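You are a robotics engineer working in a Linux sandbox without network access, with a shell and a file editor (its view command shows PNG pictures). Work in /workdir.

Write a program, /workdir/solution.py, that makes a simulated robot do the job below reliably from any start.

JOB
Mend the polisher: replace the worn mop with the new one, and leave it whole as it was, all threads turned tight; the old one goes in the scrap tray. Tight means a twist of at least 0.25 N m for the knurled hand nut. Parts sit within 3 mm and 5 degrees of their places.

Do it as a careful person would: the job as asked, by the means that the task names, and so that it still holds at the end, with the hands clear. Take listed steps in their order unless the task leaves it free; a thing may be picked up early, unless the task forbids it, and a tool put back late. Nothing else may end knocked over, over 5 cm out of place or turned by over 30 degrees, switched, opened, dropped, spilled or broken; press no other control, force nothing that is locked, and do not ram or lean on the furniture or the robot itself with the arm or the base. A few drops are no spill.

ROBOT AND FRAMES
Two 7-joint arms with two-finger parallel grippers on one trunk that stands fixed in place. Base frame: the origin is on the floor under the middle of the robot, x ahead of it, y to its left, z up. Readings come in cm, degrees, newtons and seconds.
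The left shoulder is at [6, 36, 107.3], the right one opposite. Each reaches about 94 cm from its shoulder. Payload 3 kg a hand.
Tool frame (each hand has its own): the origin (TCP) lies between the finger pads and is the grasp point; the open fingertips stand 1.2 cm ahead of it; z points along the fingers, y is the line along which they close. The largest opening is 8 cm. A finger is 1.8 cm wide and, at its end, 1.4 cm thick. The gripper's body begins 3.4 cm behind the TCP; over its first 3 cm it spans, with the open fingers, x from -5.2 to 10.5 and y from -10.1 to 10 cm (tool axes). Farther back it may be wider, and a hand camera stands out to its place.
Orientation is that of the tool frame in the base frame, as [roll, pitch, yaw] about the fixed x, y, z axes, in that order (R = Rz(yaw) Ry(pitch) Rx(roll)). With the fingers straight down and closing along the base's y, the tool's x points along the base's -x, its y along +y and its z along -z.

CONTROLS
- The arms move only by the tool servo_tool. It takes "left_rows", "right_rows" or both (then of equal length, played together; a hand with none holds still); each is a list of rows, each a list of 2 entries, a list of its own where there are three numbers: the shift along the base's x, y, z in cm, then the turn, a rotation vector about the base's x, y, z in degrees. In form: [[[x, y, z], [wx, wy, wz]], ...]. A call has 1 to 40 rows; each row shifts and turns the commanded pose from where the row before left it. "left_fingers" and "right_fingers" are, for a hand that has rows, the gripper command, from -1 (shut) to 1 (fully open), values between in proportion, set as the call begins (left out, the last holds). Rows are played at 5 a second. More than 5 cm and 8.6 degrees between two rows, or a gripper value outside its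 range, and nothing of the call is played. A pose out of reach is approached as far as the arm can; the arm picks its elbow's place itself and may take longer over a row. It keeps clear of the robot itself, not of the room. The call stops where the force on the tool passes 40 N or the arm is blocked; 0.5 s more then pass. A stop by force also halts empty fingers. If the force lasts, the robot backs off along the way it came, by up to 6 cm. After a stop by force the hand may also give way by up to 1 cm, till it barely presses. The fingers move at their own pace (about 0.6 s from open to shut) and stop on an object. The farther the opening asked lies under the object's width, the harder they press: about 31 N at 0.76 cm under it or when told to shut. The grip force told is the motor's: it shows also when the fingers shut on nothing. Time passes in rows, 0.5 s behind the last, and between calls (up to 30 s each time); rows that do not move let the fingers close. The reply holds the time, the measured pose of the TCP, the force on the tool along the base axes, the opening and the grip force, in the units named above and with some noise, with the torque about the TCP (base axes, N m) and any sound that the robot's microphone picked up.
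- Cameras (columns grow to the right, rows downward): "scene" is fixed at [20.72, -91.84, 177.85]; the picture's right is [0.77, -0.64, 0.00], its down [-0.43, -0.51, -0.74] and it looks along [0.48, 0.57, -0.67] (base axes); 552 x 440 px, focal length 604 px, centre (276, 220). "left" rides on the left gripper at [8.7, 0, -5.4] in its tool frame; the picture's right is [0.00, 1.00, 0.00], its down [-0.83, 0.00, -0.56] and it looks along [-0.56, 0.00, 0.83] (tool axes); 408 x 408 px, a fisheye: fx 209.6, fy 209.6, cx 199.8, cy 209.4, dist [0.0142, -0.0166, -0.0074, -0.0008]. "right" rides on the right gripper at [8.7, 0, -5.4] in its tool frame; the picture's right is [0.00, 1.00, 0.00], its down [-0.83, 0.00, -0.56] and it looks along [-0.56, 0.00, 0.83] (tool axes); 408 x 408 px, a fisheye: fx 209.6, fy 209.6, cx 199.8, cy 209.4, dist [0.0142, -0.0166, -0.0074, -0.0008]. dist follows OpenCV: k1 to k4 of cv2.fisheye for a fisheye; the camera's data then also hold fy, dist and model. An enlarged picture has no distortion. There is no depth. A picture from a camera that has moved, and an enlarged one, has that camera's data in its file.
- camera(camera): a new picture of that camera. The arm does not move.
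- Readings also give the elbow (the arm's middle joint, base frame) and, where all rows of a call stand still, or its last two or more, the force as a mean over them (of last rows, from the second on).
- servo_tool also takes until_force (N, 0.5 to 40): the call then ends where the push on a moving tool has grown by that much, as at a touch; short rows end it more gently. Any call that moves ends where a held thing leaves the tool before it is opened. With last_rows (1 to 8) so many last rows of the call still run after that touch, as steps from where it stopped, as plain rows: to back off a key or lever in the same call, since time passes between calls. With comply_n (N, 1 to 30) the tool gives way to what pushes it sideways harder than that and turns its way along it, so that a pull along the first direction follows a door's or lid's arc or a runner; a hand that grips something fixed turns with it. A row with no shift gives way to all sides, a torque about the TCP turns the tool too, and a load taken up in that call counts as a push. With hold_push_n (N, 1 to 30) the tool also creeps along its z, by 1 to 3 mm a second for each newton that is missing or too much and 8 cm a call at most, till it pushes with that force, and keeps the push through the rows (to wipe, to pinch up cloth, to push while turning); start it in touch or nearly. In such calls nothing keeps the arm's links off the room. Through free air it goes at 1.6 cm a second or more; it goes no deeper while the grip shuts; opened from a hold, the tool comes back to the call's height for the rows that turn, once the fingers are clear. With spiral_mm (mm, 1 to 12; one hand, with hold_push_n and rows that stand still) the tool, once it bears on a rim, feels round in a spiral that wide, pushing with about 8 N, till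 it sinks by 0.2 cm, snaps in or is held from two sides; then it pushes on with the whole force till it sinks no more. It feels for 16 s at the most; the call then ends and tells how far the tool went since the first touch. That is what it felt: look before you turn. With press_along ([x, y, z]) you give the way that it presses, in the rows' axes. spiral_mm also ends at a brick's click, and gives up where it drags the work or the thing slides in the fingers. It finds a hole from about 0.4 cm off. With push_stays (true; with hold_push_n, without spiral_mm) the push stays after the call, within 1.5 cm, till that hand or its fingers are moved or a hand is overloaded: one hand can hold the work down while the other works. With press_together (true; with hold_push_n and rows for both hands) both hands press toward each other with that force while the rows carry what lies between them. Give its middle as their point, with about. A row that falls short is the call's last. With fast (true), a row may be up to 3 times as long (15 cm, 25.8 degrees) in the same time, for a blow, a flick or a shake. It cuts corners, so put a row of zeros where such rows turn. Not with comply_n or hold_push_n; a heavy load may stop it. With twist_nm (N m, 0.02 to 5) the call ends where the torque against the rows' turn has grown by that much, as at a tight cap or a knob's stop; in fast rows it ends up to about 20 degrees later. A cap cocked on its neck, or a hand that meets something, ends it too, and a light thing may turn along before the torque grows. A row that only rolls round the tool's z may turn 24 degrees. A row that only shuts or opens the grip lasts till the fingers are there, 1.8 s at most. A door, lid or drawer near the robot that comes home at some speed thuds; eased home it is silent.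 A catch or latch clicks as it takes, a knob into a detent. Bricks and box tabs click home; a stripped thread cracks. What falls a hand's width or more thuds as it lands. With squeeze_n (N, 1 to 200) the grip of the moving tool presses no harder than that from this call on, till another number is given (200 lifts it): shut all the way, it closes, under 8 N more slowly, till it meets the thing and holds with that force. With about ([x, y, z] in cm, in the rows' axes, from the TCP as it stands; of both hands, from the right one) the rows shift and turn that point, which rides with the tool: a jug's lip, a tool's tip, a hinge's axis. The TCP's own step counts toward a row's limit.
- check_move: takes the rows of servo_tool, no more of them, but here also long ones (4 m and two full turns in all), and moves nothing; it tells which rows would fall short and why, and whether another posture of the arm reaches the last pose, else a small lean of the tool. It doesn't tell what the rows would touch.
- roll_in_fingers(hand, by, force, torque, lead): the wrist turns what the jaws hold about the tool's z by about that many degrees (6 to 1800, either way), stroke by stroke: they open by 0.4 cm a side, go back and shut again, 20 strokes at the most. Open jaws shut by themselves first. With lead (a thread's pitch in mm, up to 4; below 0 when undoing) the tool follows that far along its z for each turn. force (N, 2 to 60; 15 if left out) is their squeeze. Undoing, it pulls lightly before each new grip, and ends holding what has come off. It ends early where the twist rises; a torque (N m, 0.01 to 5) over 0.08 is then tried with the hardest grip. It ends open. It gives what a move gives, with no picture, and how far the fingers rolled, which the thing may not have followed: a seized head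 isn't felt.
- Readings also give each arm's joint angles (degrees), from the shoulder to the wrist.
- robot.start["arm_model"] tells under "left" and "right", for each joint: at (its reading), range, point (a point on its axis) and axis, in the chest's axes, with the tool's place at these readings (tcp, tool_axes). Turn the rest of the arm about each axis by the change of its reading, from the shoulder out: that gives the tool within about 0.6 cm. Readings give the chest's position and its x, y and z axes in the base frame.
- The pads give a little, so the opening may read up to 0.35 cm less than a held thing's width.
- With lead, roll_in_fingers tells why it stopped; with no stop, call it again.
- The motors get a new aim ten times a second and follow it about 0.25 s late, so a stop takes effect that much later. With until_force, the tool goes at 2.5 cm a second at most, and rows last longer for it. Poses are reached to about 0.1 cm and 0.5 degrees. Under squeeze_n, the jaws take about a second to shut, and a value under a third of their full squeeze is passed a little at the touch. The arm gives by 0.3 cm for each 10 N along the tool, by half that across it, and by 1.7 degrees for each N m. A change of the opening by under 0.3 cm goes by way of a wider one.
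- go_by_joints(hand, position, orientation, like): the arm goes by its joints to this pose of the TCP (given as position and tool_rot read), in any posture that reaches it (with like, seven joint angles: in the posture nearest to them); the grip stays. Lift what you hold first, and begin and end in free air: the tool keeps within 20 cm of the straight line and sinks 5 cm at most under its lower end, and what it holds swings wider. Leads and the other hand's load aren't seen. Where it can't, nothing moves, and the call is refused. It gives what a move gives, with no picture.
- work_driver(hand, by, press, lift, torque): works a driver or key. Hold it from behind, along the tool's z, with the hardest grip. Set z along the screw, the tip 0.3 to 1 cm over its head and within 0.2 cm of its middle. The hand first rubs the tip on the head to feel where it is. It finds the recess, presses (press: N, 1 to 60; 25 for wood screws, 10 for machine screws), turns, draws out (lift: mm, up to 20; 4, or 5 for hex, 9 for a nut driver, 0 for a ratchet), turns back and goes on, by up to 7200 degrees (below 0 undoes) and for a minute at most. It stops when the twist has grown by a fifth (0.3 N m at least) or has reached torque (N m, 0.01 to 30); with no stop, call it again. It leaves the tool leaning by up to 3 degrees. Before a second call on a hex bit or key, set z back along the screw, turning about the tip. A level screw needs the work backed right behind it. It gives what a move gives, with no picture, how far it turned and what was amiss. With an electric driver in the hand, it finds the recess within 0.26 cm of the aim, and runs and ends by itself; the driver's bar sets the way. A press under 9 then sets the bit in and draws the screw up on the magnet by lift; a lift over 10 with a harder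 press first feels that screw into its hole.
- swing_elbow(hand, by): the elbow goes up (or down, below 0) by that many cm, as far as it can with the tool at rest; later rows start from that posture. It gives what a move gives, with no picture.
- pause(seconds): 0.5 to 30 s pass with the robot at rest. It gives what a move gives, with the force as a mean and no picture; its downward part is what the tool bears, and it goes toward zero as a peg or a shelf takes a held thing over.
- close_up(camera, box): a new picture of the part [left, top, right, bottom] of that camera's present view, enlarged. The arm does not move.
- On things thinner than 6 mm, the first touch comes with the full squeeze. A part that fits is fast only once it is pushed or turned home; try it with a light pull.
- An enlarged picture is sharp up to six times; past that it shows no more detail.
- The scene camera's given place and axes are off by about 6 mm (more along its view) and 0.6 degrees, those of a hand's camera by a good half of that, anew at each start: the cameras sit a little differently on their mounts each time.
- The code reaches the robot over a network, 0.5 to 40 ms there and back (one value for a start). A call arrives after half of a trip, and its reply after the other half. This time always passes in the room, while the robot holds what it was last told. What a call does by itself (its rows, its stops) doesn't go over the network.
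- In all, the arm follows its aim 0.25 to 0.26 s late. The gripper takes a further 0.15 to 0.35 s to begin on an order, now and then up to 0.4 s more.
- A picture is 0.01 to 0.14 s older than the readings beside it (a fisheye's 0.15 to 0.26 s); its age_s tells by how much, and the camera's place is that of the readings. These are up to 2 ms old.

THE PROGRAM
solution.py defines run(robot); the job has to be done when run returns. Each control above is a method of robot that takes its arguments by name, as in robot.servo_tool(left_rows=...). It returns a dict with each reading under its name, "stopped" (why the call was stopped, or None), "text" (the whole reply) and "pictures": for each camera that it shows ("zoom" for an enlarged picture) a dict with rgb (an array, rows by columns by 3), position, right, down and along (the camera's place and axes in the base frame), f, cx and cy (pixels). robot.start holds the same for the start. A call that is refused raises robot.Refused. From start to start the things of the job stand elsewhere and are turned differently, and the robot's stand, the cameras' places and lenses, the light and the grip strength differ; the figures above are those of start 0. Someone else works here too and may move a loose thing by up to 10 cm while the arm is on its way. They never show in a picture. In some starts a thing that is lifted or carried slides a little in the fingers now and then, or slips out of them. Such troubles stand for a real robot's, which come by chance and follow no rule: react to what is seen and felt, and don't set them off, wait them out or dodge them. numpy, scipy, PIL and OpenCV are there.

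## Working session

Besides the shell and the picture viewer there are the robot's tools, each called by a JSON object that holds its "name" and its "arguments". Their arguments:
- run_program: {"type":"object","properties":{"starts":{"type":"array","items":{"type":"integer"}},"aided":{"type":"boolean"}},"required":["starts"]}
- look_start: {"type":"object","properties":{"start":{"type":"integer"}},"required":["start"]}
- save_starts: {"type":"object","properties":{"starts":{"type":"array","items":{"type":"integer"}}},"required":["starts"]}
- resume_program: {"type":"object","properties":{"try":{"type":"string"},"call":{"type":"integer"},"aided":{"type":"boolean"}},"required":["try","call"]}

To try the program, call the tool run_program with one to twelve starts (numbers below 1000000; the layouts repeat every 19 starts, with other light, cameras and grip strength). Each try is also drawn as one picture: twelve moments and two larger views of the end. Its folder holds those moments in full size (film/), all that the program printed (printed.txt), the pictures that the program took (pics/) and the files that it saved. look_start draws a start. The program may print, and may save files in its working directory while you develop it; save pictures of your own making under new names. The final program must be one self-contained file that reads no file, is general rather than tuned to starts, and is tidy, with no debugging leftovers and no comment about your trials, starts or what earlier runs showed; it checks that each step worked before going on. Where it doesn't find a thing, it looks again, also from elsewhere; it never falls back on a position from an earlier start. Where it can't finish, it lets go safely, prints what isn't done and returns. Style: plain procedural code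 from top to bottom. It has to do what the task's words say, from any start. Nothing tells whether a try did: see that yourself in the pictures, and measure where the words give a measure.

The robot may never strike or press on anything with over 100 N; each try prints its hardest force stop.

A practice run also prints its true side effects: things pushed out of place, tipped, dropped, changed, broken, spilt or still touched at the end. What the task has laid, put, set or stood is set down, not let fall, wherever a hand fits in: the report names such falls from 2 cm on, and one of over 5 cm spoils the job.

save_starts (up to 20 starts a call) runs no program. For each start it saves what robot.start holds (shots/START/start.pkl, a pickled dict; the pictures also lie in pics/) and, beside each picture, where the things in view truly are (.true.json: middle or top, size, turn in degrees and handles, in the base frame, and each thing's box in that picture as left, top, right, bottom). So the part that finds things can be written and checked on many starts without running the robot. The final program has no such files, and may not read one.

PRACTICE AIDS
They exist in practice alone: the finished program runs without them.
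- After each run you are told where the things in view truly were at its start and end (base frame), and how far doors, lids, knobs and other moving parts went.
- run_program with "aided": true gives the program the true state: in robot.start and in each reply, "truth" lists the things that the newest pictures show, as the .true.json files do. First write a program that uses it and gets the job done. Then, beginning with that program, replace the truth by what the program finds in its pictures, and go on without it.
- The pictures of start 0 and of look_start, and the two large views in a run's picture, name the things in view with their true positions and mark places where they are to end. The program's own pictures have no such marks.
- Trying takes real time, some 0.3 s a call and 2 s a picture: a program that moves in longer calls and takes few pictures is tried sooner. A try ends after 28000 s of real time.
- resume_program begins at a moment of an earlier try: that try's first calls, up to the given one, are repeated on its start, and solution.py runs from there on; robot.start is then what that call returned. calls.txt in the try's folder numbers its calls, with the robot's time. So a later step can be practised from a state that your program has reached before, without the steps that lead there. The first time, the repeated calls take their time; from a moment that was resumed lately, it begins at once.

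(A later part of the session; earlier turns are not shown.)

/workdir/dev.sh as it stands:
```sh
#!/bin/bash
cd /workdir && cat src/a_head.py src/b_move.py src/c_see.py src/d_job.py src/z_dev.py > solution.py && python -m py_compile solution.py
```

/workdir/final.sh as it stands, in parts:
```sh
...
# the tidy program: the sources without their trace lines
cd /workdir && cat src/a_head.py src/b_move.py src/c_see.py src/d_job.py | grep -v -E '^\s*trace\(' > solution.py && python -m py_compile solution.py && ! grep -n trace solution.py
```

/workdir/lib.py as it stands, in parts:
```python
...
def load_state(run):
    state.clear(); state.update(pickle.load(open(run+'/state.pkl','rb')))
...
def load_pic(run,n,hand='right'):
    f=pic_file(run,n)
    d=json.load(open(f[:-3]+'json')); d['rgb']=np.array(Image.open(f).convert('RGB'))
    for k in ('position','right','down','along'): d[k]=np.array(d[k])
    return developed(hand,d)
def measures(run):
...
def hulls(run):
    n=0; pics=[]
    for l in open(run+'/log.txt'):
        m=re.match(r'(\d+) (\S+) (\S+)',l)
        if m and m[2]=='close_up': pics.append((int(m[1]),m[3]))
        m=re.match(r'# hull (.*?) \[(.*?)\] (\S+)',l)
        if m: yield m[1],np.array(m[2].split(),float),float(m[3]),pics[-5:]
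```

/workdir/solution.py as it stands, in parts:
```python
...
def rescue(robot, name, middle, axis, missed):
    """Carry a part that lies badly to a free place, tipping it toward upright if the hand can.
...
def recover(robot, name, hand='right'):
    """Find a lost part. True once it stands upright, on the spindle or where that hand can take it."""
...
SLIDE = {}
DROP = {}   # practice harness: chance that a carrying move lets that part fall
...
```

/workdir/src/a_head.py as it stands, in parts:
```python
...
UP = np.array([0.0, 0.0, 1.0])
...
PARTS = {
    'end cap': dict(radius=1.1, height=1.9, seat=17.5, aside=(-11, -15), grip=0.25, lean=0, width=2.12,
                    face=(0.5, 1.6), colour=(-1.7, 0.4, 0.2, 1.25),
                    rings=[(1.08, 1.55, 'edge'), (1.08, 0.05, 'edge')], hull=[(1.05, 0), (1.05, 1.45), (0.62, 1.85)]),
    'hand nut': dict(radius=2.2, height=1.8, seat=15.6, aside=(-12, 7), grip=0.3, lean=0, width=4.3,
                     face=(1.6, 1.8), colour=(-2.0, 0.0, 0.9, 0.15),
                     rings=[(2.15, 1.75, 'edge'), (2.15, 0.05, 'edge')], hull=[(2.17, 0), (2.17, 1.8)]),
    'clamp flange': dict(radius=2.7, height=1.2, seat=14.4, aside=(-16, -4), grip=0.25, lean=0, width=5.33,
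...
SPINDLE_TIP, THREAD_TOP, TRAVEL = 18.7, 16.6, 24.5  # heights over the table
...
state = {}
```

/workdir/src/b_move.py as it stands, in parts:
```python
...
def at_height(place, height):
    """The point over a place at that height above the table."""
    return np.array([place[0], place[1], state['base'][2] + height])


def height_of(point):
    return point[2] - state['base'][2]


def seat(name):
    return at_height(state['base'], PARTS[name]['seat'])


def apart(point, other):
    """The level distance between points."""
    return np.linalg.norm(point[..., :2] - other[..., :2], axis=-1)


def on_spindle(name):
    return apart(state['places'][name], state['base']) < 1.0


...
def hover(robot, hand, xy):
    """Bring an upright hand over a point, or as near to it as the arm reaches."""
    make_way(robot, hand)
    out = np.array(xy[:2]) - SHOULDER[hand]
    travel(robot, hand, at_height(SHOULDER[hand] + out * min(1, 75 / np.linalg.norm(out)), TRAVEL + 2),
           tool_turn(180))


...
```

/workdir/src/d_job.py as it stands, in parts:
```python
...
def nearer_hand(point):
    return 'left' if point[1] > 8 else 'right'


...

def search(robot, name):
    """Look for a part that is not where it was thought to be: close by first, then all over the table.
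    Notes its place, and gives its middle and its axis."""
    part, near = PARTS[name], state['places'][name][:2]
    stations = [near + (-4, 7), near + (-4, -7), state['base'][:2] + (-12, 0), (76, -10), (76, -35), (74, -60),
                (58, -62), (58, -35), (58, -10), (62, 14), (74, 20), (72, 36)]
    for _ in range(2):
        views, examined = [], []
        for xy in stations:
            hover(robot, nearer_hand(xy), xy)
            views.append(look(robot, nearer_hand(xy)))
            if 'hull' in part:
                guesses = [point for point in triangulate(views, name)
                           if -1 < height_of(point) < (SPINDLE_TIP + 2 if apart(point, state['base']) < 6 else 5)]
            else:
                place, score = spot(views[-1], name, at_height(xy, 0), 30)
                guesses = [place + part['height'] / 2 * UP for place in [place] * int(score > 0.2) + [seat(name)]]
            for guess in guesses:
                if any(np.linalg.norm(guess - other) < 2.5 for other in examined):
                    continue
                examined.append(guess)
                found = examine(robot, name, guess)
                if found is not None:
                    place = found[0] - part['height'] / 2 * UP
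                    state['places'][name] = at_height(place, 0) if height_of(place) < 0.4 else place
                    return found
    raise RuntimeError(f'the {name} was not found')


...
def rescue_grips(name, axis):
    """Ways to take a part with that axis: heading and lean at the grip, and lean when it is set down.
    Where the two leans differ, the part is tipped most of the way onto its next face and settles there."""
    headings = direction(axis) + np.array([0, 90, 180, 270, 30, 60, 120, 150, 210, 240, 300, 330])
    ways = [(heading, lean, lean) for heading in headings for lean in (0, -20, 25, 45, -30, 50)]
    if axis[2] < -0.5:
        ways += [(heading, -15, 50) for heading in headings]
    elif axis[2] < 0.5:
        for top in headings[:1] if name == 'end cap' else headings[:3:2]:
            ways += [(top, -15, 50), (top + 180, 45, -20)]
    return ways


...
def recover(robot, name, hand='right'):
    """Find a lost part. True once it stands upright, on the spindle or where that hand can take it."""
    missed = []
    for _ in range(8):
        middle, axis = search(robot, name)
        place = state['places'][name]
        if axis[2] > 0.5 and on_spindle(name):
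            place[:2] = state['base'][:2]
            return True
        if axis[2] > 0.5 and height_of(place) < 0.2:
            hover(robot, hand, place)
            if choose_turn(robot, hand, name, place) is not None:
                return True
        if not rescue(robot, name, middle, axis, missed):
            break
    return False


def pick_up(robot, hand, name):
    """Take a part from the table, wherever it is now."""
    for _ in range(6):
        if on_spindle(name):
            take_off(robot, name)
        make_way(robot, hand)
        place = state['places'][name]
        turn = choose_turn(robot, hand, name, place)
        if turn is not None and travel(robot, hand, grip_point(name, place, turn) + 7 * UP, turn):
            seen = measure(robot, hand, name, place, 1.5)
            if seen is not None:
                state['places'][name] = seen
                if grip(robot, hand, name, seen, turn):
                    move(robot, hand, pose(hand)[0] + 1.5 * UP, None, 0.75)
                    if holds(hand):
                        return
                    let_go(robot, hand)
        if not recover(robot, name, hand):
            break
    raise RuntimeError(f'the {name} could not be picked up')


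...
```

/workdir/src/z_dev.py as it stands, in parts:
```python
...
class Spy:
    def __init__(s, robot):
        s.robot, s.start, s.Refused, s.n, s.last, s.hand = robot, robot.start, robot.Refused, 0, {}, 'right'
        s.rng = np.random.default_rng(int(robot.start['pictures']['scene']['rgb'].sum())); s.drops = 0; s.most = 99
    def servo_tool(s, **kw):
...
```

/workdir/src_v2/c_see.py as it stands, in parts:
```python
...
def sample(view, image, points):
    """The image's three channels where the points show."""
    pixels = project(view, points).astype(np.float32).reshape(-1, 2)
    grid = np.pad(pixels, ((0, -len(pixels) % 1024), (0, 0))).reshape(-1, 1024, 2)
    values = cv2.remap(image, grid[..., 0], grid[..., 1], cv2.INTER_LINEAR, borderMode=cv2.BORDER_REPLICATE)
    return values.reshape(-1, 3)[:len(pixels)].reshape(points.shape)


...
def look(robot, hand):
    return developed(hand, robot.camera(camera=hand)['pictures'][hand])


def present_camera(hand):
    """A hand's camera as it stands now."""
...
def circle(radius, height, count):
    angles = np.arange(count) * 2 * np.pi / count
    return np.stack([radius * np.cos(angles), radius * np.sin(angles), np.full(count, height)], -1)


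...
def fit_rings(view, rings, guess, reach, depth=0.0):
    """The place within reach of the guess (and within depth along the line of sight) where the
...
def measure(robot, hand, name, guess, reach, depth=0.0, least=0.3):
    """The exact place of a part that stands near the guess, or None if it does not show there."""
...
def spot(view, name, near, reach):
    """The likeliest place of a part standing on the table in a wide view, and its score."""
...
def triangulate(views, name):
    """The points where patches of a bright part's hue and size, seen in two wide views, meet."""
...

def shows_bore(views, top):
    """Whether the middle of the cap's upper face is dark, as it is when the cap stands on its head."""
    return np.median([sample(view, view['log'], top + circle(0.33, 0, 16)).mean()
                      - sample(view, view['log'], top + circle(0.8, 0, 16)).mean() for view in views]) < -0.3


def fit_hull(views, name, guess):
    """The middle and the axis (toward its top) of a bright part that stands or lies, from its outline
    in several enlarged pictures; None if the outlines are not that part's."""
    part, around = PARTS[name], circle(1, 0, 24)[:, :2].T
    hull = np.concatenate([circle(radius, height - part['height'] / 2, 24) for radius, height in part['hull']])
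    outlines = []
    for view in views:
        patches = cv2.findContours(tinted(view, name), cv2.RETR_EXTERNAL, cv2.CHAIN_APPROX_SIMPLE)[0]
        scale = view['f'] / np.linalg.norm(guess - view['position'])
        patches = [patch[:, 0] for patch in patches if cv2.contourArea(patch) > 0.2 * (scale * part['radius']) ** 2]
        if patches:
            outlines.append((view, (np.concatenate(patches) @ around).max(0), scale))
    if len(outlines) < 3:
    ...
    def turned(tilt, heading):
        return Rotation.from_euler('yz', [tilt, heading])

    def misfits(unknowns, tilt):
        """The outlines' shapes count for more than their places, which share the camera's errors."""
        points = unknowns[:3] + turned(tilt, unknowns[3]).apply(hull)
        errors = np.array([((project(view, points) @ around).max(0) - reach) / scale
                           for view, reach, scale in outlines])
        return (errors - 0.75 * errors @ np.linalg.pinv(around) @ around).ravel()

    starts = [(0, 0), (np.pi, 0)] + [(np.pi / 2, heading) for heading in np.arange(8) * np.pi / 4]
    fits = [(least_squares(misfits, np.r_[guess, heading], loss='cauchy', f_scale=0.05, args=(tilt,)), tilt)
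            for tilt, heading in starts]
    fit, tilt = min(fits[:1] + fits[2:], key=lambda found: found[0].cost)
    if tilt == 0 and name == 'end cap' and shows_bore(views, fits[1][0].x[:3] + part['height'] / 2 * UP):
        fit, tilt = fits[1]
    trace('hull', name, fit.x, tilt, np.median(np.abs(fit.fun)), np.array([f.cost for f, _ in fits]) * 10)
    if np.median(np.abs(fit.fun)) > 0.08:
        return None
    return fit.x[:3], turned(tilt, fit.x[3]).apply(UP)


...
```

```bash
cd /workdir && rm -rf src_v3 && cp -r src src_v3 && python3 - <<'E'
import re
def sub(f,a,b):
    s=open(f).read(); assert s.count(a)==1,(f,a,s.count(a)); open(f,'w').write(s.replace(a,b))
sub('src/a_head.py',"rings=[(2.15, 1.75, 'edge'), (2.15, 0.05, 'edge')], hull=[(2.17, 0), (2.17, 1.8)]),",
 "rings=[(2.15, 1.75, 'edge'), (2.15, 0.55, 'edge')], hull=[(2.17, 0.55), (2.17, 1.8)]),")
sub('src/c_see.py','''def shows_bore(views, top):
    """Whether the middle of the cap's upper face is dark, as it is when the cap stands on its head."""
    return np.median([sample(view, view['log'], top + circle(0.33, 0, 16)).mean()
                      - sample(view, view['log'], top + circle(0.8, 0, 16)).mean() for view in views]) < -0.3
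''','''def shows_bore(views, top):
    """Whether the middle of the cap's upper face is dark, as it is when the cap stands on its head."""
    return np.median([sample(view, view['log'], top + circle(0.33, 0, 16)).mean()
                      - sample(view, view['log'], top + circle(0.8, 0, 16)).mean() for view in views]) < -0.3


def shows_boss(views, middle, turn):
    """Whether the nut, so placed, has its steel boss at the end where its red top should be."""
    part, votes = PARTS['hand nut'], 0
    for view in views:
        sight = view['position'] - middle
        facing = turn.apply(UP) @ sight / np.linalg.norm(sight)
        height = part['hull'][int(facing > 0)][1] - part['height'] / 2
        log = sample(view, view['log'], middle + turn.apply(circle(1.0, height, 16)))
        votes += facing * (0.5 - np.clip((log[:, 0] - log[:, 1]) / part['colour'][2], 0, 1).mean())
    trace('boss', votes)
    return votes > 0
''')
sub('src/c_see.py','''    starts = [(0, 0), (np.pi, 0)] + [(np.pi / 2, heading) for heading in np.arange(8) * np.pi / 4]
    fits = [(least_squares(misfits, np.r_[guess, heading], loss='cauchy', f_scale=0.05, args=(tilt,)), tilt)
            for tilt, heading in starts]
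    fit, tilt = min(fits[:1] + fits[2:], key=lambda found: found[0].cost)
    if tilt == 0 and name == 'end cap' and shows_bore(views, fits[1][0].x[:3] + part['height'] / 2 * UP):
        fit, tilt = fits[1]
    trace('hull', name, fit.x, tilt, np.median(np.abs(fit.fun)), np.array([f.cost for f, _ in fits]) * 10)
    if np.median(np.abs(fit.fun)) > 0.08:
        return None
    return fit.x[:3], turned(tilt, fit.x[3]).apply(UP)
''','''    def fitted(tilt, heading):
        return least_squares(misfits, np.r_[guess, heading], loss='cauchy', f_scale=0.05, args=(tilt,)), tilt

    fits = [fitted(0, 0)] + [fitted(np.pi / 2, heading) for heading in np.arange(8) * np.pi / 4]
    fit, tilt = min(fits, key=lambda found: found[0].cost)
    reverse = fitted(np.pi - tilt, fit.x[3] + np.pi)
    if name == 'end cap' and tilt == 0 and shows_bore(views, reverse[0].x[:3] + part['height'] / 2 * UP):
        fit, tilt = reverse
    if name == 'hand nut' and shows_boss(views, fit.x[:3], turned(tilt, fit.x[3])):
        fit, tilt = reverse
    trace('hull', name, fit.x, tilt, np.median(np.abs(fit.fun)), np.array([f.cost for f, _ in fits]) * 10)
    if np.median(np.abs(fit.fun)) > 0.08:
        return None
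    return fit.x[:3], turned(tilt, fit.x[3]).apply(UP)
''')
E
cat > t2.py <<'E'
exec(open('lib.py').read())
def trace(*a): print('   ',*[round(float(v),2) if isinstance(v,(float,np.floating)) else v for v in a][:5])
for run in sorted(glob.glob('runs/02[2-9]_start*')):
    try: hs=[h for h in hulls(run) if h[0]=='hand nut']
    except Exception as e: continue
    if not hs: continue
    load_state(run)
    for name,x,tilt,pics in hs[:3]:
        if x[2]>80: continue
        print(run,x,tilt,[p[0] for p in pics])
        fit_hull([load_pic(run,n,h) for n,h in pics],name,x[:3]*[1,1,0]+[0,0,75.3])
E
python3 t2.py
```

```text
runs/023_start24 [ 68.04 -12.69  74.34   0.08] 0.0 [115, 119, 123, 127, 131]
    boss -1.41
    hull hand nut [ 68.12 -12.69  74.66  -0.04] 0 0.03
runs/024_start104 [65.74 -9.04 74.36 -0.08] 0.0 [521, 525, 529, 533, 537]
    boss -1.42
    hull hand nut [65.82 -9.02 74.72  0.12] 0 0.04
runs/026_start113 [ 67.69 -17.18  74.38   0.55] 0.0 [145, 149, 153, 157, 161]
    boss -1.51
    hull hand nut [ 67.76 -17.18  74.72   0.08] 0 0.03
runs/029_start134 [ 66.4  -11.9   74.3   -0.02] 0.0 [580, 584, 588, 592, 596]
    boss -1.46
    hull hand nut [ 66.48 -11.89  74.63  -0.02] 0 0.03
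runs/029_start135 [ 60.19 -20.5   74.36   0.6 ] 0.0 [544, 548, 552, 556, 560]
    boss -1.56
    hull hand nut [ 60.28 -20.51  74.73   0.08] 0 0.04
runs/029_start139 [ 65.32 -11.01  74.31   0.14] 0.0 [244, 248, 252, 256, 260]
    boss -1.39
    hull hand nut [ 65.39 -11.    74.63  -0.13] 0 0.04
runs/029_start141 [ 62.85 -12.3   74.37   1.57] 1.57 [155, 159, 163, 167, 171]
    boss 0.29
    hull hand nut [ 62.45 -12.61  75.8    7.84] 1.57 0.05
runs/029_start141 [ 62.87 -12.07  73.99   4.7 ] 1.57 [231, 235, 239, 243, 247]
    boss 0.19
    hull hand nut [ 62.39 -12.46  75.61   7.83] 1.57 0.06
```

```bash
cd /workdir && cat > t3.py <<'E'
exec(open('lib.py').read())
last=[]
def trace(*a):
    if a[0]=='hull': last[:]=a
cases=[('runs/023_start24',[115,119,123,127,131],(68.1,-12.7,74.9)),('runs/029_start134',[580,584,588,592,596],(66.4,-11.9,74.9)),('runs/029_start139',[244,248,252,256,260],(65.2,-11.2,74.9)),('runs/029_start141',[155,159,163,167,171],(62.3,-12.7,76.2)),('runs/029_start141',[231,235,239,243,247],(62.3,-12.7,76.2))]
V=[]
for run,ns,t in cases:
    load_state(run); V.append(([load_pic(run,n) for n in ns],np.array(t),state['base'][2]))
for r in (2.05,2.1,2.15):
  for lo,hi in ((0.4,1.8),(0.5,1.8),(0.6,1.8),(0.5,1.7)):
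    PARTS['hand nut']['hull']=[(r,lo),(r,hi)]; o=[]
    for views,t,z in V:
        fit_hull(views,'hand nut',t+[0.2,0.2,0.3]); o.append('%5.2f/%.3f'%(last[2][2]-z+74-t[2],last[4]))
    print(r,lo,hi,*o)
E
python3 t3.py
```

```text
2.05 0.4 1.8  0.43/0.047  0.45/0.048  0.39/0.059 -0.28/0.052 -0.29/0.063
2.05 0.5 1.8  0.48/0.058  0.54/0.054  0.44/0.062 -0.05/0.033 -0.04/0.045
2.05 0.6 1.8  0.55/0.058  0.60/0.059  0.53/0.065  0.19/0.039  0.20/0.041
2.05 0.5 1.7  0.65/0.060  0.71/0.058  0.63/0.066  0.19/0.039  0.20/0.041
2.1 0.4 1.8  0.17/0.032  0.18/0.034  0.10/0.042 -0.49/0.060 -0.50/0.067
2.1 0.5 1.8  0.18/0.034  0.20/0.034  0.15/0.044 -0.28/0.039 -0.28/0.044
2.1 0.6 1.8  0.24/0.040  0.25/0.039  0.20/0.044 -0.06/0.035 -0.06/0.039
2.1 0.5 1.7  0.33/0.038  0.35/0.037  0.30/0.044 -0.06/0.035 -0.06/0.039
2.15 0.4 1.8 -0.16/0.039 -0.19/0.041 -0.24/0.049 -0.68/0.081 -0.76/0.089
2.15 0.5 1.8 -0.11/0.030 -0.13/0.033 -0.19/0.042 -0.46/0.051 -0.58/0.060
2.15 0.6 1.8 -0.08/0.025 -0.10/0.027 -0.14/0.040 -0.25/0.039 -0.38/0.047
2.15 0.5 1.7 -0.00/0.026  0.00/0.028 -0.04/0.040 -0.25/0.039 -0.38/0.047
```

```bash
cd /workdir && sed -i 's/hull=\[(2.17, 0.55), (2.17, 1.8)\]/hull=[(2.12, 0.6), (2.12, 1.8)]/' src/a_head.py && cat > t4.py <<'E'
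exec(open('lib.py').read())
opts=[[(2.15,1.75,'edge'),(2.15,0.05,'edge')],[(2.13,1.78,'edge'),(2.13,0.6,'edge')],[(2.13,1.78,'edge'),(2.13,0.6,'edge'),(0.68,1.8,'edge')]]
res={}
for run in sorted(glob.glob('runs/027_start*')):
    load_state(run)
    ms=[m for m in measures(run) if m[2]=='hand nut']
    if len(ms)!=5: continue
    for k,(n,hand,name,place,d,c,col) in enumerate(ms):
        v=load_pic(run,n,hand); g=place-d
        for j,r in enumerate(opts):
            p,cl=fit_rings(v,r,g,1.0); res.setdefault((k,j),[]).append([*(p-g)[:2],cl])
for key in sorted(res):
    a=np.array(res[key]); print(key,len(a),'mean',a.mean(0),'sd',a.std(0),'min clear',a[:,2].min().round(2))
E
python3 t4.py
```

```text
(0, 0) 12 mean [-0.01 -0.02  0.48] sd [0.38 0.13 0.03] min clear 0.44
(0, 1) 12 mean [-0.08  0.    0.56] sd [0.27 0.14 0.04] min clear 0.47
(0, 2) 12 mean [-0.07  0.01  0.57] sd [0.28 0.13 0.04] min clear 0.46
(1, 0) 12 mean [0.09 0.03 0.53] sd [0.11 0.13 0.02] min clear 0.51
(1, 1) 12 mean [-0.02  0.01  0.53] sd [0.09 0.12 0.01] min clear 0.51
(1, 2) 12 mean [-0.02 -0.03  0.55] sd [0.09 0.13 0.01] min clear 0.53
(2, 0) 12 mean [-0.07 -0.03  0.51] sd [0.06 0.03 0.01] min clear 0.5
(2, 1) 12 mean [-0.15 -0.05  0.53] sd [0.05 0.03 0.01] min clear 0.52
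(2, 2) 12 mean [-0.14 -0.07  0.55] sd [0.04 0.03 0.02] min clear 0.53
(3, 0) 12 mean [0.11 0.   0.5 ] sd [0.09 0.09 0.02] min clear 0.48
(3, 1) 12 mean [-0.04  0.04  0.59] sd [0.08 0.11 0.01] min clear 0.57
(3, 2) 12 mean [-0.    0.02  0.6 ] sd [0.08 0.11 0.01] min clear 0.58
(4, 0) 12 mean [-0.    0.03  0.57] sd [0.04 0.02 0.01] min clear 0.55
(4, 1) 12 mean [-0.08  0.06  0.56] sd [0.04 0.01 0.01] min clear 0.55
(4, 2) 12 mean [-0.06  0.04  0.59] sd [0.04 0.01 0.01] min clear 0.58
```

```bash
cd /workdir && sed -i "s/^opts=.*/opts=[[(2.14,1.7,'edge'),(2.14,0.52,'edge'),(0.68,1.75,'edge')],[(2.14,1.68,'edge'),(2.14,0.5,'edge')]]/" t4.py && python3 t4.py
```

```text
(0, 0) 12 mean [0.03 0.03 0.57] sd [0.31 0.13 0.05] min clear 0.47
(0, 1) 12 mean [0.06 0.03 0.55] sd [0.28 0.13 0.06] min clear 0.4
(1, 0) 12 mean [ 0.03 -0.03  0.54] sd [0.1  0.13 0.02] min clear 0.52
(1, 1) 12 mean [0.06 0.   0.52] sd [0.1  0.13 0.01] min clear 0.51
(2, 0) 12 mean [-0.09 -0.07  0.55] sd [0.05 0.03 0.02] min clear 0.53
(2, 1) 12 mean [-0.08 -0.05  0.52] sd [0.04 0.03 0.01] min clear 0.51
(3, 0) 12 mean [0.1  0.02 0.59] sd [0.08 0.11 0.01] min clear 0.57
(3, 1) 12 mean [0.11 0.02 0.57] sd [0.09 0.11 0.02] min clear 0.54
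(4, 0) 12 mean [-0.02  0.03  0.59] sd [0.04 0.01 0.01] min clear 0.58
(4, 1) 12 mean [-0.01  0.03  0.55] sd [0.04 0.01 0.01] min clear 0.54
```

```bash
cd /workdir && python3 - <<'E'
def sub(f,a,b):
    s=open(f).read(); assert s.count(a)==1,(f,a,s.count(a)); open(f,'w').write(s.replace(a,b))
sub('src/a_head.py',"rings=[(2.15, 1.75, 'edge'), (2.15, 0.55, 'edge')], hull=[(2.12, 0.6), (2.12, 1.8)]),",
 "rings=[(2.14, 1.7, 'edge'), (2.14, 0.52, 'edge'), (0.68, 1.75, 'edge')],\n                     hull=[(2.13, 0.53), (2.13, 1.73)]),")
sub('src/d_job.py','''def search(robot, name):
    """Look for a part that is not where it was thought to be: close by first, then all over the table.
    Notes its place, and gives its middle and its axis."""
    part, near = PARTS[name], state['places'][name][:2]
    stations = [near + (-4, 7), near + (-4, -7), state['base'][:2] + (-12, 0), (76, -10), (76, -35), (74, -60),
                (58, -62), (58, -35), (58, -10), (62, 14), (74, 20), (72, 36)]
    for _ in range(2):
        views, examined = [], []
        for xy in stations:
            hover(robot, nearer_hand(xy), xy)
            views.append(look(robot, nearer_hand(xy)))
            if 'hull' in part:
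                guesses = [point for point in triangulate(views, name)
                           if -1 < height_of(point) < (SPINDLE_TIP + 2 if apart(point, state['base']) < 6 else 5)]
            else:
                place, score = spot(views[-1], name, at_height(xy, 0), 30)
                guesses = [place + part['height'] / 2 * UP for place in [place] * int(score > 0.2) + [seat(name)]]
            for guess in guesses:
''','''def find_on_spindle(robot, name):
    """The place of a part if it is on the spindle, else None. It is where the line of sight meets the axis."""
    hover(robot, 'right', state['base'])
    seen = measure(robot, 'right', name, seat(name) + 0.3 * UP, 0.7, 1.0)
    if seen is None:
        return None
    sight = seen + PARTS[name]['height'] / 2 * UP - present_camera('right')['position']
    place = seen + (state['base'] - seen)[:2] @ sight[:2] / (sight[:2] @ sight[:2]) * sight
    trace('on spindle', name, place - seat(name))
    return place if apart(place, state['base']) < 0.4 and -0.5 < place[2] - seat(name)[2] < 1.5 else None


def search(robot, name):
    """Look for a part that is not where it was thought to be: on the spindle and close by first, then all
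    over the table. Notes its place, and gives its middle and its axis."""
    part, near = PARTS[name], state['places'][name][:2]
    stations = [near + (-4, 7), near + (-4, -7), state['base'][:2] + (-12, 0), (76, -10), (76, -35), (74, -60),
                (58, -62), (58, -35), (58, -10), (62, 14), (74, 20), (72, 36)]
    for again in (False, True):
        place = find_on_spindle(robot, name) if again or apart(near, state['base']) < 10 else None
        if place is not None:
            state['places'][name] = place
            return place + part['height'] / 2 * UP, UP
        views, examined = [], []
        for xy in stations:
            hover(robot, nearer_hand(xy), xy)
            views.append(look(robot, nearer_hand(xy)))
            if 'hull' in part:
                guesses = [point for point in triangulate(views, name)
                           if -1 < height_of(point) < (SPINDLE_TIP + 2 if apart(point, state['base']) < 6 else 5)]
            else:
                place, score = spot(views[-1], name, at_height(xy, 0), 30)
                beside = apart(place, state['base']) > part['radius'] + 2
                guesses = [place + part['height'] / 2 * UP] if score > 0.2 and beside else []
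            for guess in guesses:
''')
sub('src/d_job.py','''        if axis[2] > 0.5 and on_spindle(name):
''','''        if on_spindle(name):
''')
sub('src/d_job.py','''    if axis[2] < -0.5:
        ways += [(heading, -15, 50) for heading in headings]
''','''    if axis[2] < -0.5:
        ways += [(heading, *((-28, 55) if name == 'hand nut' else (-15, 50))) for heading in headings]
''')
E
grep -n "state\['places'\]\[name\] =" src/d_job.py
```

```text
156:            state['places'][name] = place
176:                    state['places'][name] = at_height(place, 0) if height_of(place) < 0.4 else place
235:    state['places'][name] = at_height(held_place(hand), height_of(place))
320:                state['places'][name] = seen
521:                    state['places'][name] = seen
574:            state['places'][name] = seat(name) if seated else at_height(pose('right')[0], 0)
```

```bash
cd /workdir && ./dev.sh && sed -i 's/s.most = 99/s.most = 3/' solution.py && cat >> solution.py <<'E'
DROP.update({'hand nut': 0.25})
SLIDE.update({'hand nut': 0.15, 'worn mop': 0.1, 'end cap': 0.15, 'clamp flange': 0.05, 'new mop': 0.04})
real_take_off = take_off
def take_off(robot, name):
    out = real_take_off(robot, name)
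    if name == 'hand nut' and not state.get('tipped') and robot.rng.random() < 0.5:
        state['tipped'] = True
        for k in range(2):
            middle, axis = search(robot, name)
            trace('TEST tip', axis)
            rescue(robot, name, middle, -axis, [])
        trace('TEST tipped')
        out = recover(robot, name)
    return out
E
python -m py_compile solution.py
```

```text
(no output)
```

{"name": "run_program", "arguments": {"starts": [144,145,146,147,148,149,150,151,152,153,154,155], "aided": true}}

```text
start 144: the program ran to its end; ended at 1303 s after 612 calls; force stops 0; side effects: none; picture: runs/030_start144/film.png
truly, at the start (base frame, cm): new mop middle [64.4, -17.7, 75.6], turned -174.0 degrees; cotton mop middle [78.5, -14.0, 86.8], turned -90.0 degrees; clamp flange middle [78.5, -14.0, 89.0], turned -90.0 degrees; knurled hand nut middle [78.5, -14.0, 90.5], turned -90.0 degrees; end cap middle [78.5, -14.0, 92.4], turned -90.0 degrees; worn mop middle [78.5, -14.0, 81.6], turned -90.0 degrees; scrap tray top [84.5, 28.0, 74.4], turned -90.0 degrees
truly, at the end (base frame, cm): clamp flange middle [78.5, -14.0, 79.4], turned -90.0 degrees; new mop middle [78.5, -14.0, 81.6], turned -175.0 degrees; spacer middle [78.4, -14.0, 84.2], turned -90.0 degrees; cotton mop middle [78.4, -14.0, 86.8], turned -87.0 degrees; clamp flange middle [78.5, -14.0, 89.0], turned -80.0 degrees; knurled hand nut middle [78.5, -14.0, 90.5], turned 163.0 degrees; end cap middle [78.5, -14.0, 92.4], turned -29.0 degrees; worn mop middle [84.7, 28.2, 76.0], turned -85.0 degrees; scrap tray top [84.5, 28.0, 74.4], turned -90.0 degrees
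The polisher is mended.

start 145: the program ran to its end; ended at 1737 s after 996 calls; force stops 0; side effects: none; picture: runs/030_start145/film.png
truly, at the start (base frame, cm): new mop middle [91.8, -36.4, 75.6], turned -52.0 degrees; cotton mop middle [78.5, -19.0, 86.8], turned -90.0 degrees; clamp flange middle [78.5, -19.0, 89.0], turned -90.0 degrees; knurled hand nut middle [78.5, -19.0, 90.5], turned -90.0 degrees; end cap middle [78.5, -19.0, 92.4], turned -90.0 degrees; worn mop middle [78.5, -19.0, 81.6], turned -90.0 degrees; scrap tray top [84.5, 23.0, 74.4], turned -90.0 degrees
truly, at the end (base frame, cm): clamp flange middle [78.6, -19.0, 79.4], turned -90.0 degrees; new mop middle [78.6, -19.0, 81.6], turned -29.0 degrees; cotton mop middle [78.6, -19.0, 86.8], turned -92.0 degrees; clamp flange middle [78.5, -19.0, 89.0], turned -90.0 degrees; knurled hand nut middle [78.5, -19.0, 90.5], turned 5.0 degrees; end cap middle [78.5, -19.0, 92.4], turned -80.0 degrees; worn mop middle [84.6, 22.7, 76.0], turned -68.0 degrees; scrap tray top [84.5, 23.0, 74.4], turned -90.0 degrees
The polisher is mended.

start 146: the program ran to its end; ended at 1833 s after 1028 calls; force stops 0; side effects: none; picture: runs/030_start146/film.png
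truly, at the start (base frame, cm): new mop middle [83.2, -37.9, 75.6], turned -21.0 degrees; cotton mop middle [78.5, -19.0, 86.8], turned -90.0 degrees; clamp flange middle [78.5, -19.0, 89.0], turned -90.0 degrees; knurled hand nut middle [78.5, -19.0, 90.5], turned -90.0 degrees; end cap middle [78.5, -19.0, 92.4], turned -90.0 degrees; worn mop middle [78.5, -19.0, 81.6], turned -90.0 degrees; scrap tray top [84.5, 23.0, 74.4], turned -90.0 degrees
truly, at the end (base frame, cm): clamp flange middle [78.5, -19.0, 79.4], turned -91.0 degrees; new mop middle [78.6, -19.0, 81.6], turned -2.0 degrees; cotton mop middle [78.5, -19.1, 86.8], turned -90.0 degrees; clamp flange middle [78.6, -19.0, 89.0], turned -90.0 degrees; knurled hand nut middle [78.5, -19.0, 90.5], turned 100.0 degrees; end cap middle [78.5, -19.0, 92.4], turned -90.0 degrees; worn mop middle [84.9, 22.6, 76.0], turned -63.0 degrees; scrap tray top [84.5, 23.0, 74.4], turned -90.0 degrees
The polisher is mended.

start 147: the program ran to its end; ended at 1614 s after 886 calls; force stops 0; side effects: none; picture: runs/030_start147/film.png
truly, at the start (base frame, cm): new mop middle [76.6, -48.3, 75.6], turned -12.0 degrees; cotton mop middle [78.5, -19.0, 86.8], turned -90.0 degrees; clamp flange middle [78.5, -19.0, 89.0], turned -90.0 degrees; knurled hand nut middle [78.5, -19.0, 90.5], turned -90.0 degrees; end cap middle [78.5, -19.0, 92.4], turned -90.0 degrees; worn mop middle [78.5, -19.0, 81.6], turned -90.0 degrees; scrap tray top [84.5, 23.0, 74.4], turned -90.0 degrees
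truly, at the end (base frame, cm): clamp flange middle [78.5, -19.0, 79.4], turned -90.0 degrees; new mop middle [78.5, -19.0, 81.6], turned -9.0 degrees; cotton mop middle [78.4, -19.0, 86.8], turned -90.0 degrees; clamp flange middle [78.5, -18.9, 89.0], turned -89.0 degrees; knurled hand nut middle [78.5, -19.0, 90.5], turned 134.0 degrees; end cap middle [78.5, -19.0, 92.4], turned -90.0 degrees; worn mop middle [84.7, 22.6, 76.0], turned -67.0 degrees; scrap tray top [84.5, 23.0, 74.4], turned -90.0 degrees
The polisher is mended.

start 148: the program ran to its end; ended at 1217 s after 591 calls; force stops 0; side effects: none; picture: runs/030_start148/film.png
truly, at the start (base frame, cm): new mop middle [82.6, -44.5, 75.6], turned 0.0 degrees; cotton mop middle [78.5, -19.0, 86.8], turned -90.0 degrees; clamp flange middle [78.5, -19.0, 89.0], turned -90.0 degrees; knurled hand nut middle [78.5, -19.0, 90.5], turned -90.0 degrees; end cap middle [78.5, -19.0, 92.4], turned -90.0 degrees; worn mop middle [78.5, -19.0, 81.6], turned -90.0 degrees; scrap tray top [84.5, 23.0, 74.4], turned -90.0 degrees
truly, at the end (base frame, cm): clamp flange middle [78.5, -19.0, 79.4], turned -90.0 degrees; new mop middle [78.5, -19.0, 81.6], turned 20.0 degrees; cotton mop middle [78.5, -19.0, 86.8], turned -91.0 degrees; clamp flange middle [78.5, -18.9, 89.0], turned -90.0 degrees; knurled hand nut middle [78.5, -19.0, 90.5], turned -128.0 degrees; end cap middle [78.5, -19.0, 92.4], turned -90.0 degrees; worn mop middle [84.9, 22.4, 76.0], turned -67.0 degrees; scrap tray top [84.5, 23.0, 74.4], turned -90.0 degrees
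The polisher is mended.

start 149: the program ran to its end; ended at 2882 s after 1859 calls; force stops 0; side effects: none; picture: runs/030_start149/film.png
truly, at the start (base frame, cm): new mop middle [82.1, -34.6, 75.6], turned -44.0 degrees; cotton mop middle [78.5, -19.0, 86.8], turned -90.0 degrees; clamp flange middle [78.5, -19.0, 89.0], turned -90.0 degrees; knurled hand nut middle [78.5, -19.0, 90.5], turned -90.0 degrees; end cap middle [78.5, -19.0, 92.4], turned -90.0 degrees; worn mop middle [78.5, -19.0, 81.6], turned -90.0 degrees; scrap tray top [84.5, 23.0, 74.4], turned -90.0 degrees
truly, at the end (base frame, cm): clamp flange middle [78.5, -19.0, 79.4], turned -90.0 degrees; new mop middle [78.5, -19.0, 81.6], turned -31.0 degrees; cotton mop middle [78.5, -19.0, 86.8], turned -90.0 degrees; clamp flange middle [78.5, -19.1, 89.0], turned -61.0 degrees; knurled hand nut middle [78.5, -19.0, 90.5], turned -140.0 degrees; end cap middle [78.5, -19.0, 92.4], turned -91.0 degrees; worn mop middle [84.8, 22.9, 76.0], turned -64.0 degrees; scrap tray top [84.5, 23.0, 74.4], turned -90.0 degrees
The polisher is mended.

start 150: the program ran to its end; ended at 1331 s after 701 calls; force stops 0; side effects: none; picture: runs/030_start150/film.png
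truly, at the start (base frame, cm): new mop middle [77.6, -27.8, 75.6], turned -23.0 degrees; cotton mop middle [78.5, -14.0, 86.8], turned -90.0 degrees; clamp flange middle [78.5, -14.0, 89.0], turned -90.0 degrees; knurled hand nut middle [78.5, -14.0, 90.5], turned -90.0 degrees; end cap middle [78.5, -14.0, 92.4], turned -90.0 degrees; worn mop middle [78.5, -14.0, 81.6], turned -90.0 degrees; scrap tray top [84.5, 28.0, 74.4], turned -90.0 degrees
truly, at the end (base frame, cm): clamp flange middle [78.5, -14.0, 79.4], turned -90.0 degrees; new mop middle [78.5, -14.0, 81.6], turned -12.0 degrees; spacer middle [78.4, -14.0, 84.2], turned -90.0 degrees; cotton mop middle [78.4, -14.0, 86.8], turned -90.0 degrees; clamp flange middle [78.5, -14.0, 89.0], turned -81.0 degrees; knurled hand nut middle [78.5, -14.0, 90.5], turned -99.0 degrees; end cap middle [78.5, -14.0, 92.4], turned -90.0 degrees; worn mop middle [84.9, 27.9, 76.0], turned -77.0 degrees; scrap tray top [84.5, 28.0, 74.4], turned -90.0 degrees
The polisher is mended.

start 151: the program ran to its end; ended at 1447 s after 767 calls; force stops 1, the hardest at 40 N; side effects: none; picture: runs/030_start151/film.png
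truly, at the start (base frame, cm): new mop middle [70.2, -38.4, 75.6], turned 136.0 degrees; cotton mop middle [78.5, -19.0, 86.8], turned -90.0 degrees; clamp flange middle [78.5, -19.0, 89.0], turned -90.0 degrees; knurled hand nut middle [78.5, -19.0, 90.5], turned -90.0 degrees; end cap middle [78.5, -19.0, 92.4], turned -90.0 degrees; worn mop middle [78.5, -19.0, 81.6], turned -90.0 degrees; scrap tray top [84.5, 23.0, 74.4], turned -90.0 degrees
truly, at the end (base frame, cm): clamp flange middle [78.5, -19.0, 79.4], turned -90.0 degrees; new mop middle [78.5, -19.0, 81.6], turned 150.0 degrees; cotton mop middle [78.5, -19.0, 86.8], turned -92.0 degrees; clamp flange middle [78.6, -19.0, 89.0], turned -92.0 degrees; knurled hand nut middle [78.5, -19.0, 90.5], turned -46.0 degrees; end cap middle [78.5, -19.0, 92.4], turned -30.0 degrees; worn mop middle [84.7, 22.7, 76.0], turned -80.0 degrees; scrap tray top [84.5, 23.0, 74.4], turned -90.0 degrees
The polisher is mended.

start 152: the program ran to its end; ended at 1514 s after 784 calls; force stops 0; side effects: none; picture: runs/030_start152/film.png
truly, at the start (base frame, cm): new mop middle [78.3, -36.8, 75.6], turned 16.0 degrees; cotton mop middle [78.5, -19.0, 86.8], turned -90.0 degrees; clamp flange middle [78.5, -19.0, 89.0], turned -90.0 degrees; knurled hand nut middle [78.5, -19.0, 90.5], turned -90.0 degrees; end cap middle [78.5, -19.0, 92.4], turned -90.0 degrees; worn mop middle [78.5, -19.0, 81.6], turned -90.0 degrees; scrap tray top [84.5, 23.0, 74.4], turned -90.0 degrees
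truly, at the end (base frame, cm): clamp flange middle [78.5, -19.0, 79.4], turned -91.0 degrees; new mop middle [78.6, -19.0, 81.6], turned 30.0 degrees; cotton mop middle [78.5, -19.0, 86.8], turned -106.0 degrees; clamp flange middle [78.5, -19.0, 89.0], turned -116.0 degrees; knurled hand nut middle [78.5, -19.0, 90.5], turned -133.0 degrees; end cap middle [78.5, -19.0, 92.4], turned -118.0 degrees; worn mop middle [84.5, 22.6, 76.0], turned -68.0 degrees; scrap tray top [84.5, 23.0, 74.4], turned -90.0 degrees
The polisher is mended.

start 153: the program ran to its end; ended at 1638 s after 929 calls; force stops 0; side effects: none; picture: runs/030_start153/film.png
truly, at the start (base frame, cm): new mop middle [91.4, -34.7, 75.6], turned -147.0 degrees; cotton mop middle [78.5, -19.0, 86.8], turned -90.0 degrees; clamp flange middle [78.5, -19.0, 89.0], turned -90.0 degrees; knurled hand nut middle [78.5, -19.0, 90.5], turned -90.0 degrees; end cap middle [78.5, -19.0, 92.4], turned -90.0 degrees; worn mop middle [78.5, -19.0, 81.6], turned -90.0 degrees; scrap tray top [84.5, 23.0, 74.4], turned -90.0 degrees
truly, at the end (base frame, cm): clamp flange middle [78.5, -19.0, 79.4], turned -90.0 degrees; new mop middle [78.5, -19.0, 81.6], turned -123.0 degrees; cotton mop middle [78.5, -19.0, 86.8], turned -93.0 degrees; clamp flange middle [78.5, -19.0, 89.0], turned -89.0 degrees; knurled hand nut middle [78.5, -19.0, 90.5], turned -113.0 degrees; end cap middle [78.5, -19.0, 92.4], turned -90.0 degrees; worn mop middle [84.8, 22.8, 76.0], turned -67.0 degrees; scrap tray top [84.5, 23.0, 74.4], turned -90.0 degrees
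The polisher is mended.

start 154: the program ran to its end; ended at 1635 s after 816 calls; force stops 0; side effects: none; picture: runs/030_start154/film.png
truly, at the start (base frame, cm): new mop middle [83.0, -34.0, 75.6], turned 14.0 degrees; cotton mop middle [78.5, -19.0, 86.8], turned -90.0 degrees; clamp flange middle [78.5, -19.0, 89.0], turned -90.0 degrees; knurled hand nut middle [78.5, -19.0, 90.5], turned -90.0 degrees; end cap middle [78.5, -19.0, 92.4], turned -90.0 degrees; worn mop middle [78.5, -19.0, 81.6], turned -90.0 degrees; scrap tray top [84.5, 23.0, 74.4], turned -90.0 degrees
truly, at the end (base frame, cm): clamp flange middle [78.4, -19.0, 79.4], turned -90.0 degrees; new mop middle [78.5, -19.0, 81.6], turned 29.0 degrees; cotton mop middle [78.5, -18.9, 86.8], turned -91.0 degrees; clamp flange middle [78.5, -19.1, 89.0], turned -90.0 degrees; knurled hand nut middle [78.5, -19.0, 90.5], turned -166.0 degrees; end cap middle [78.5, -19.0, 92.4], turned -91.0 degrees; worn mop middle [84.8, 22.8, 76.0], turned -66.0 degrees; scrap tray top [84.5, 23.0, 74.4], turned -90.0 degrees
The polisher is mended.

start 155: the program ran to its end; ended at 2072 s after 1284 calls; force stops 0; side effects: none; picture: runs/030_start155/film.png
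truly, at the start (base frame, cm): new mop middle [84.5, -40.7, 75.6], turned 43.0 degrees; cotton mop middle [78.5, -19.0, 86.8], turned -90.0 degrees; clamp flange middle [78.5, -19.0, 89.0], turned -90.0 degrees; knurled hand nut middle [78.5, -19.0, 90.5], turned -90.0 degrees; end cap middle [78.5, -19.0, 92.4], turned -90.0 degrees; worn mop middle [78.5, -19.0, 81.6], turned -90.0 degrees; scrap tray top [84.5, 23.0, 74.4], turned -90.0 degrees
truly, at the end (base frame, cm): clamp flange middle [78.5, -19.0, 79.4], turned -90.0 degrees; new mop middle [78.5, -19.0, 81.6], turned 59.0 degrees; cotton mop middle [78.6, -19.0, 86.8], turned -91.0 degrees; clamp flange middle [78.5, -19.1, 89.0], turned -91.0 degrees; knurled hand nut middle [78.5, -19.0, 90.5], turned -124.0 degrees; end cap middle [78.5, -19.0, 92.4], turned -90.0 degrees; worn mop middle [85.1, 22.9, 76.0], turned -66.0 degrees; scrap tray top [84.5, 23.0, 74.4], turned -90.0 degrees
The polisher is mended.
```

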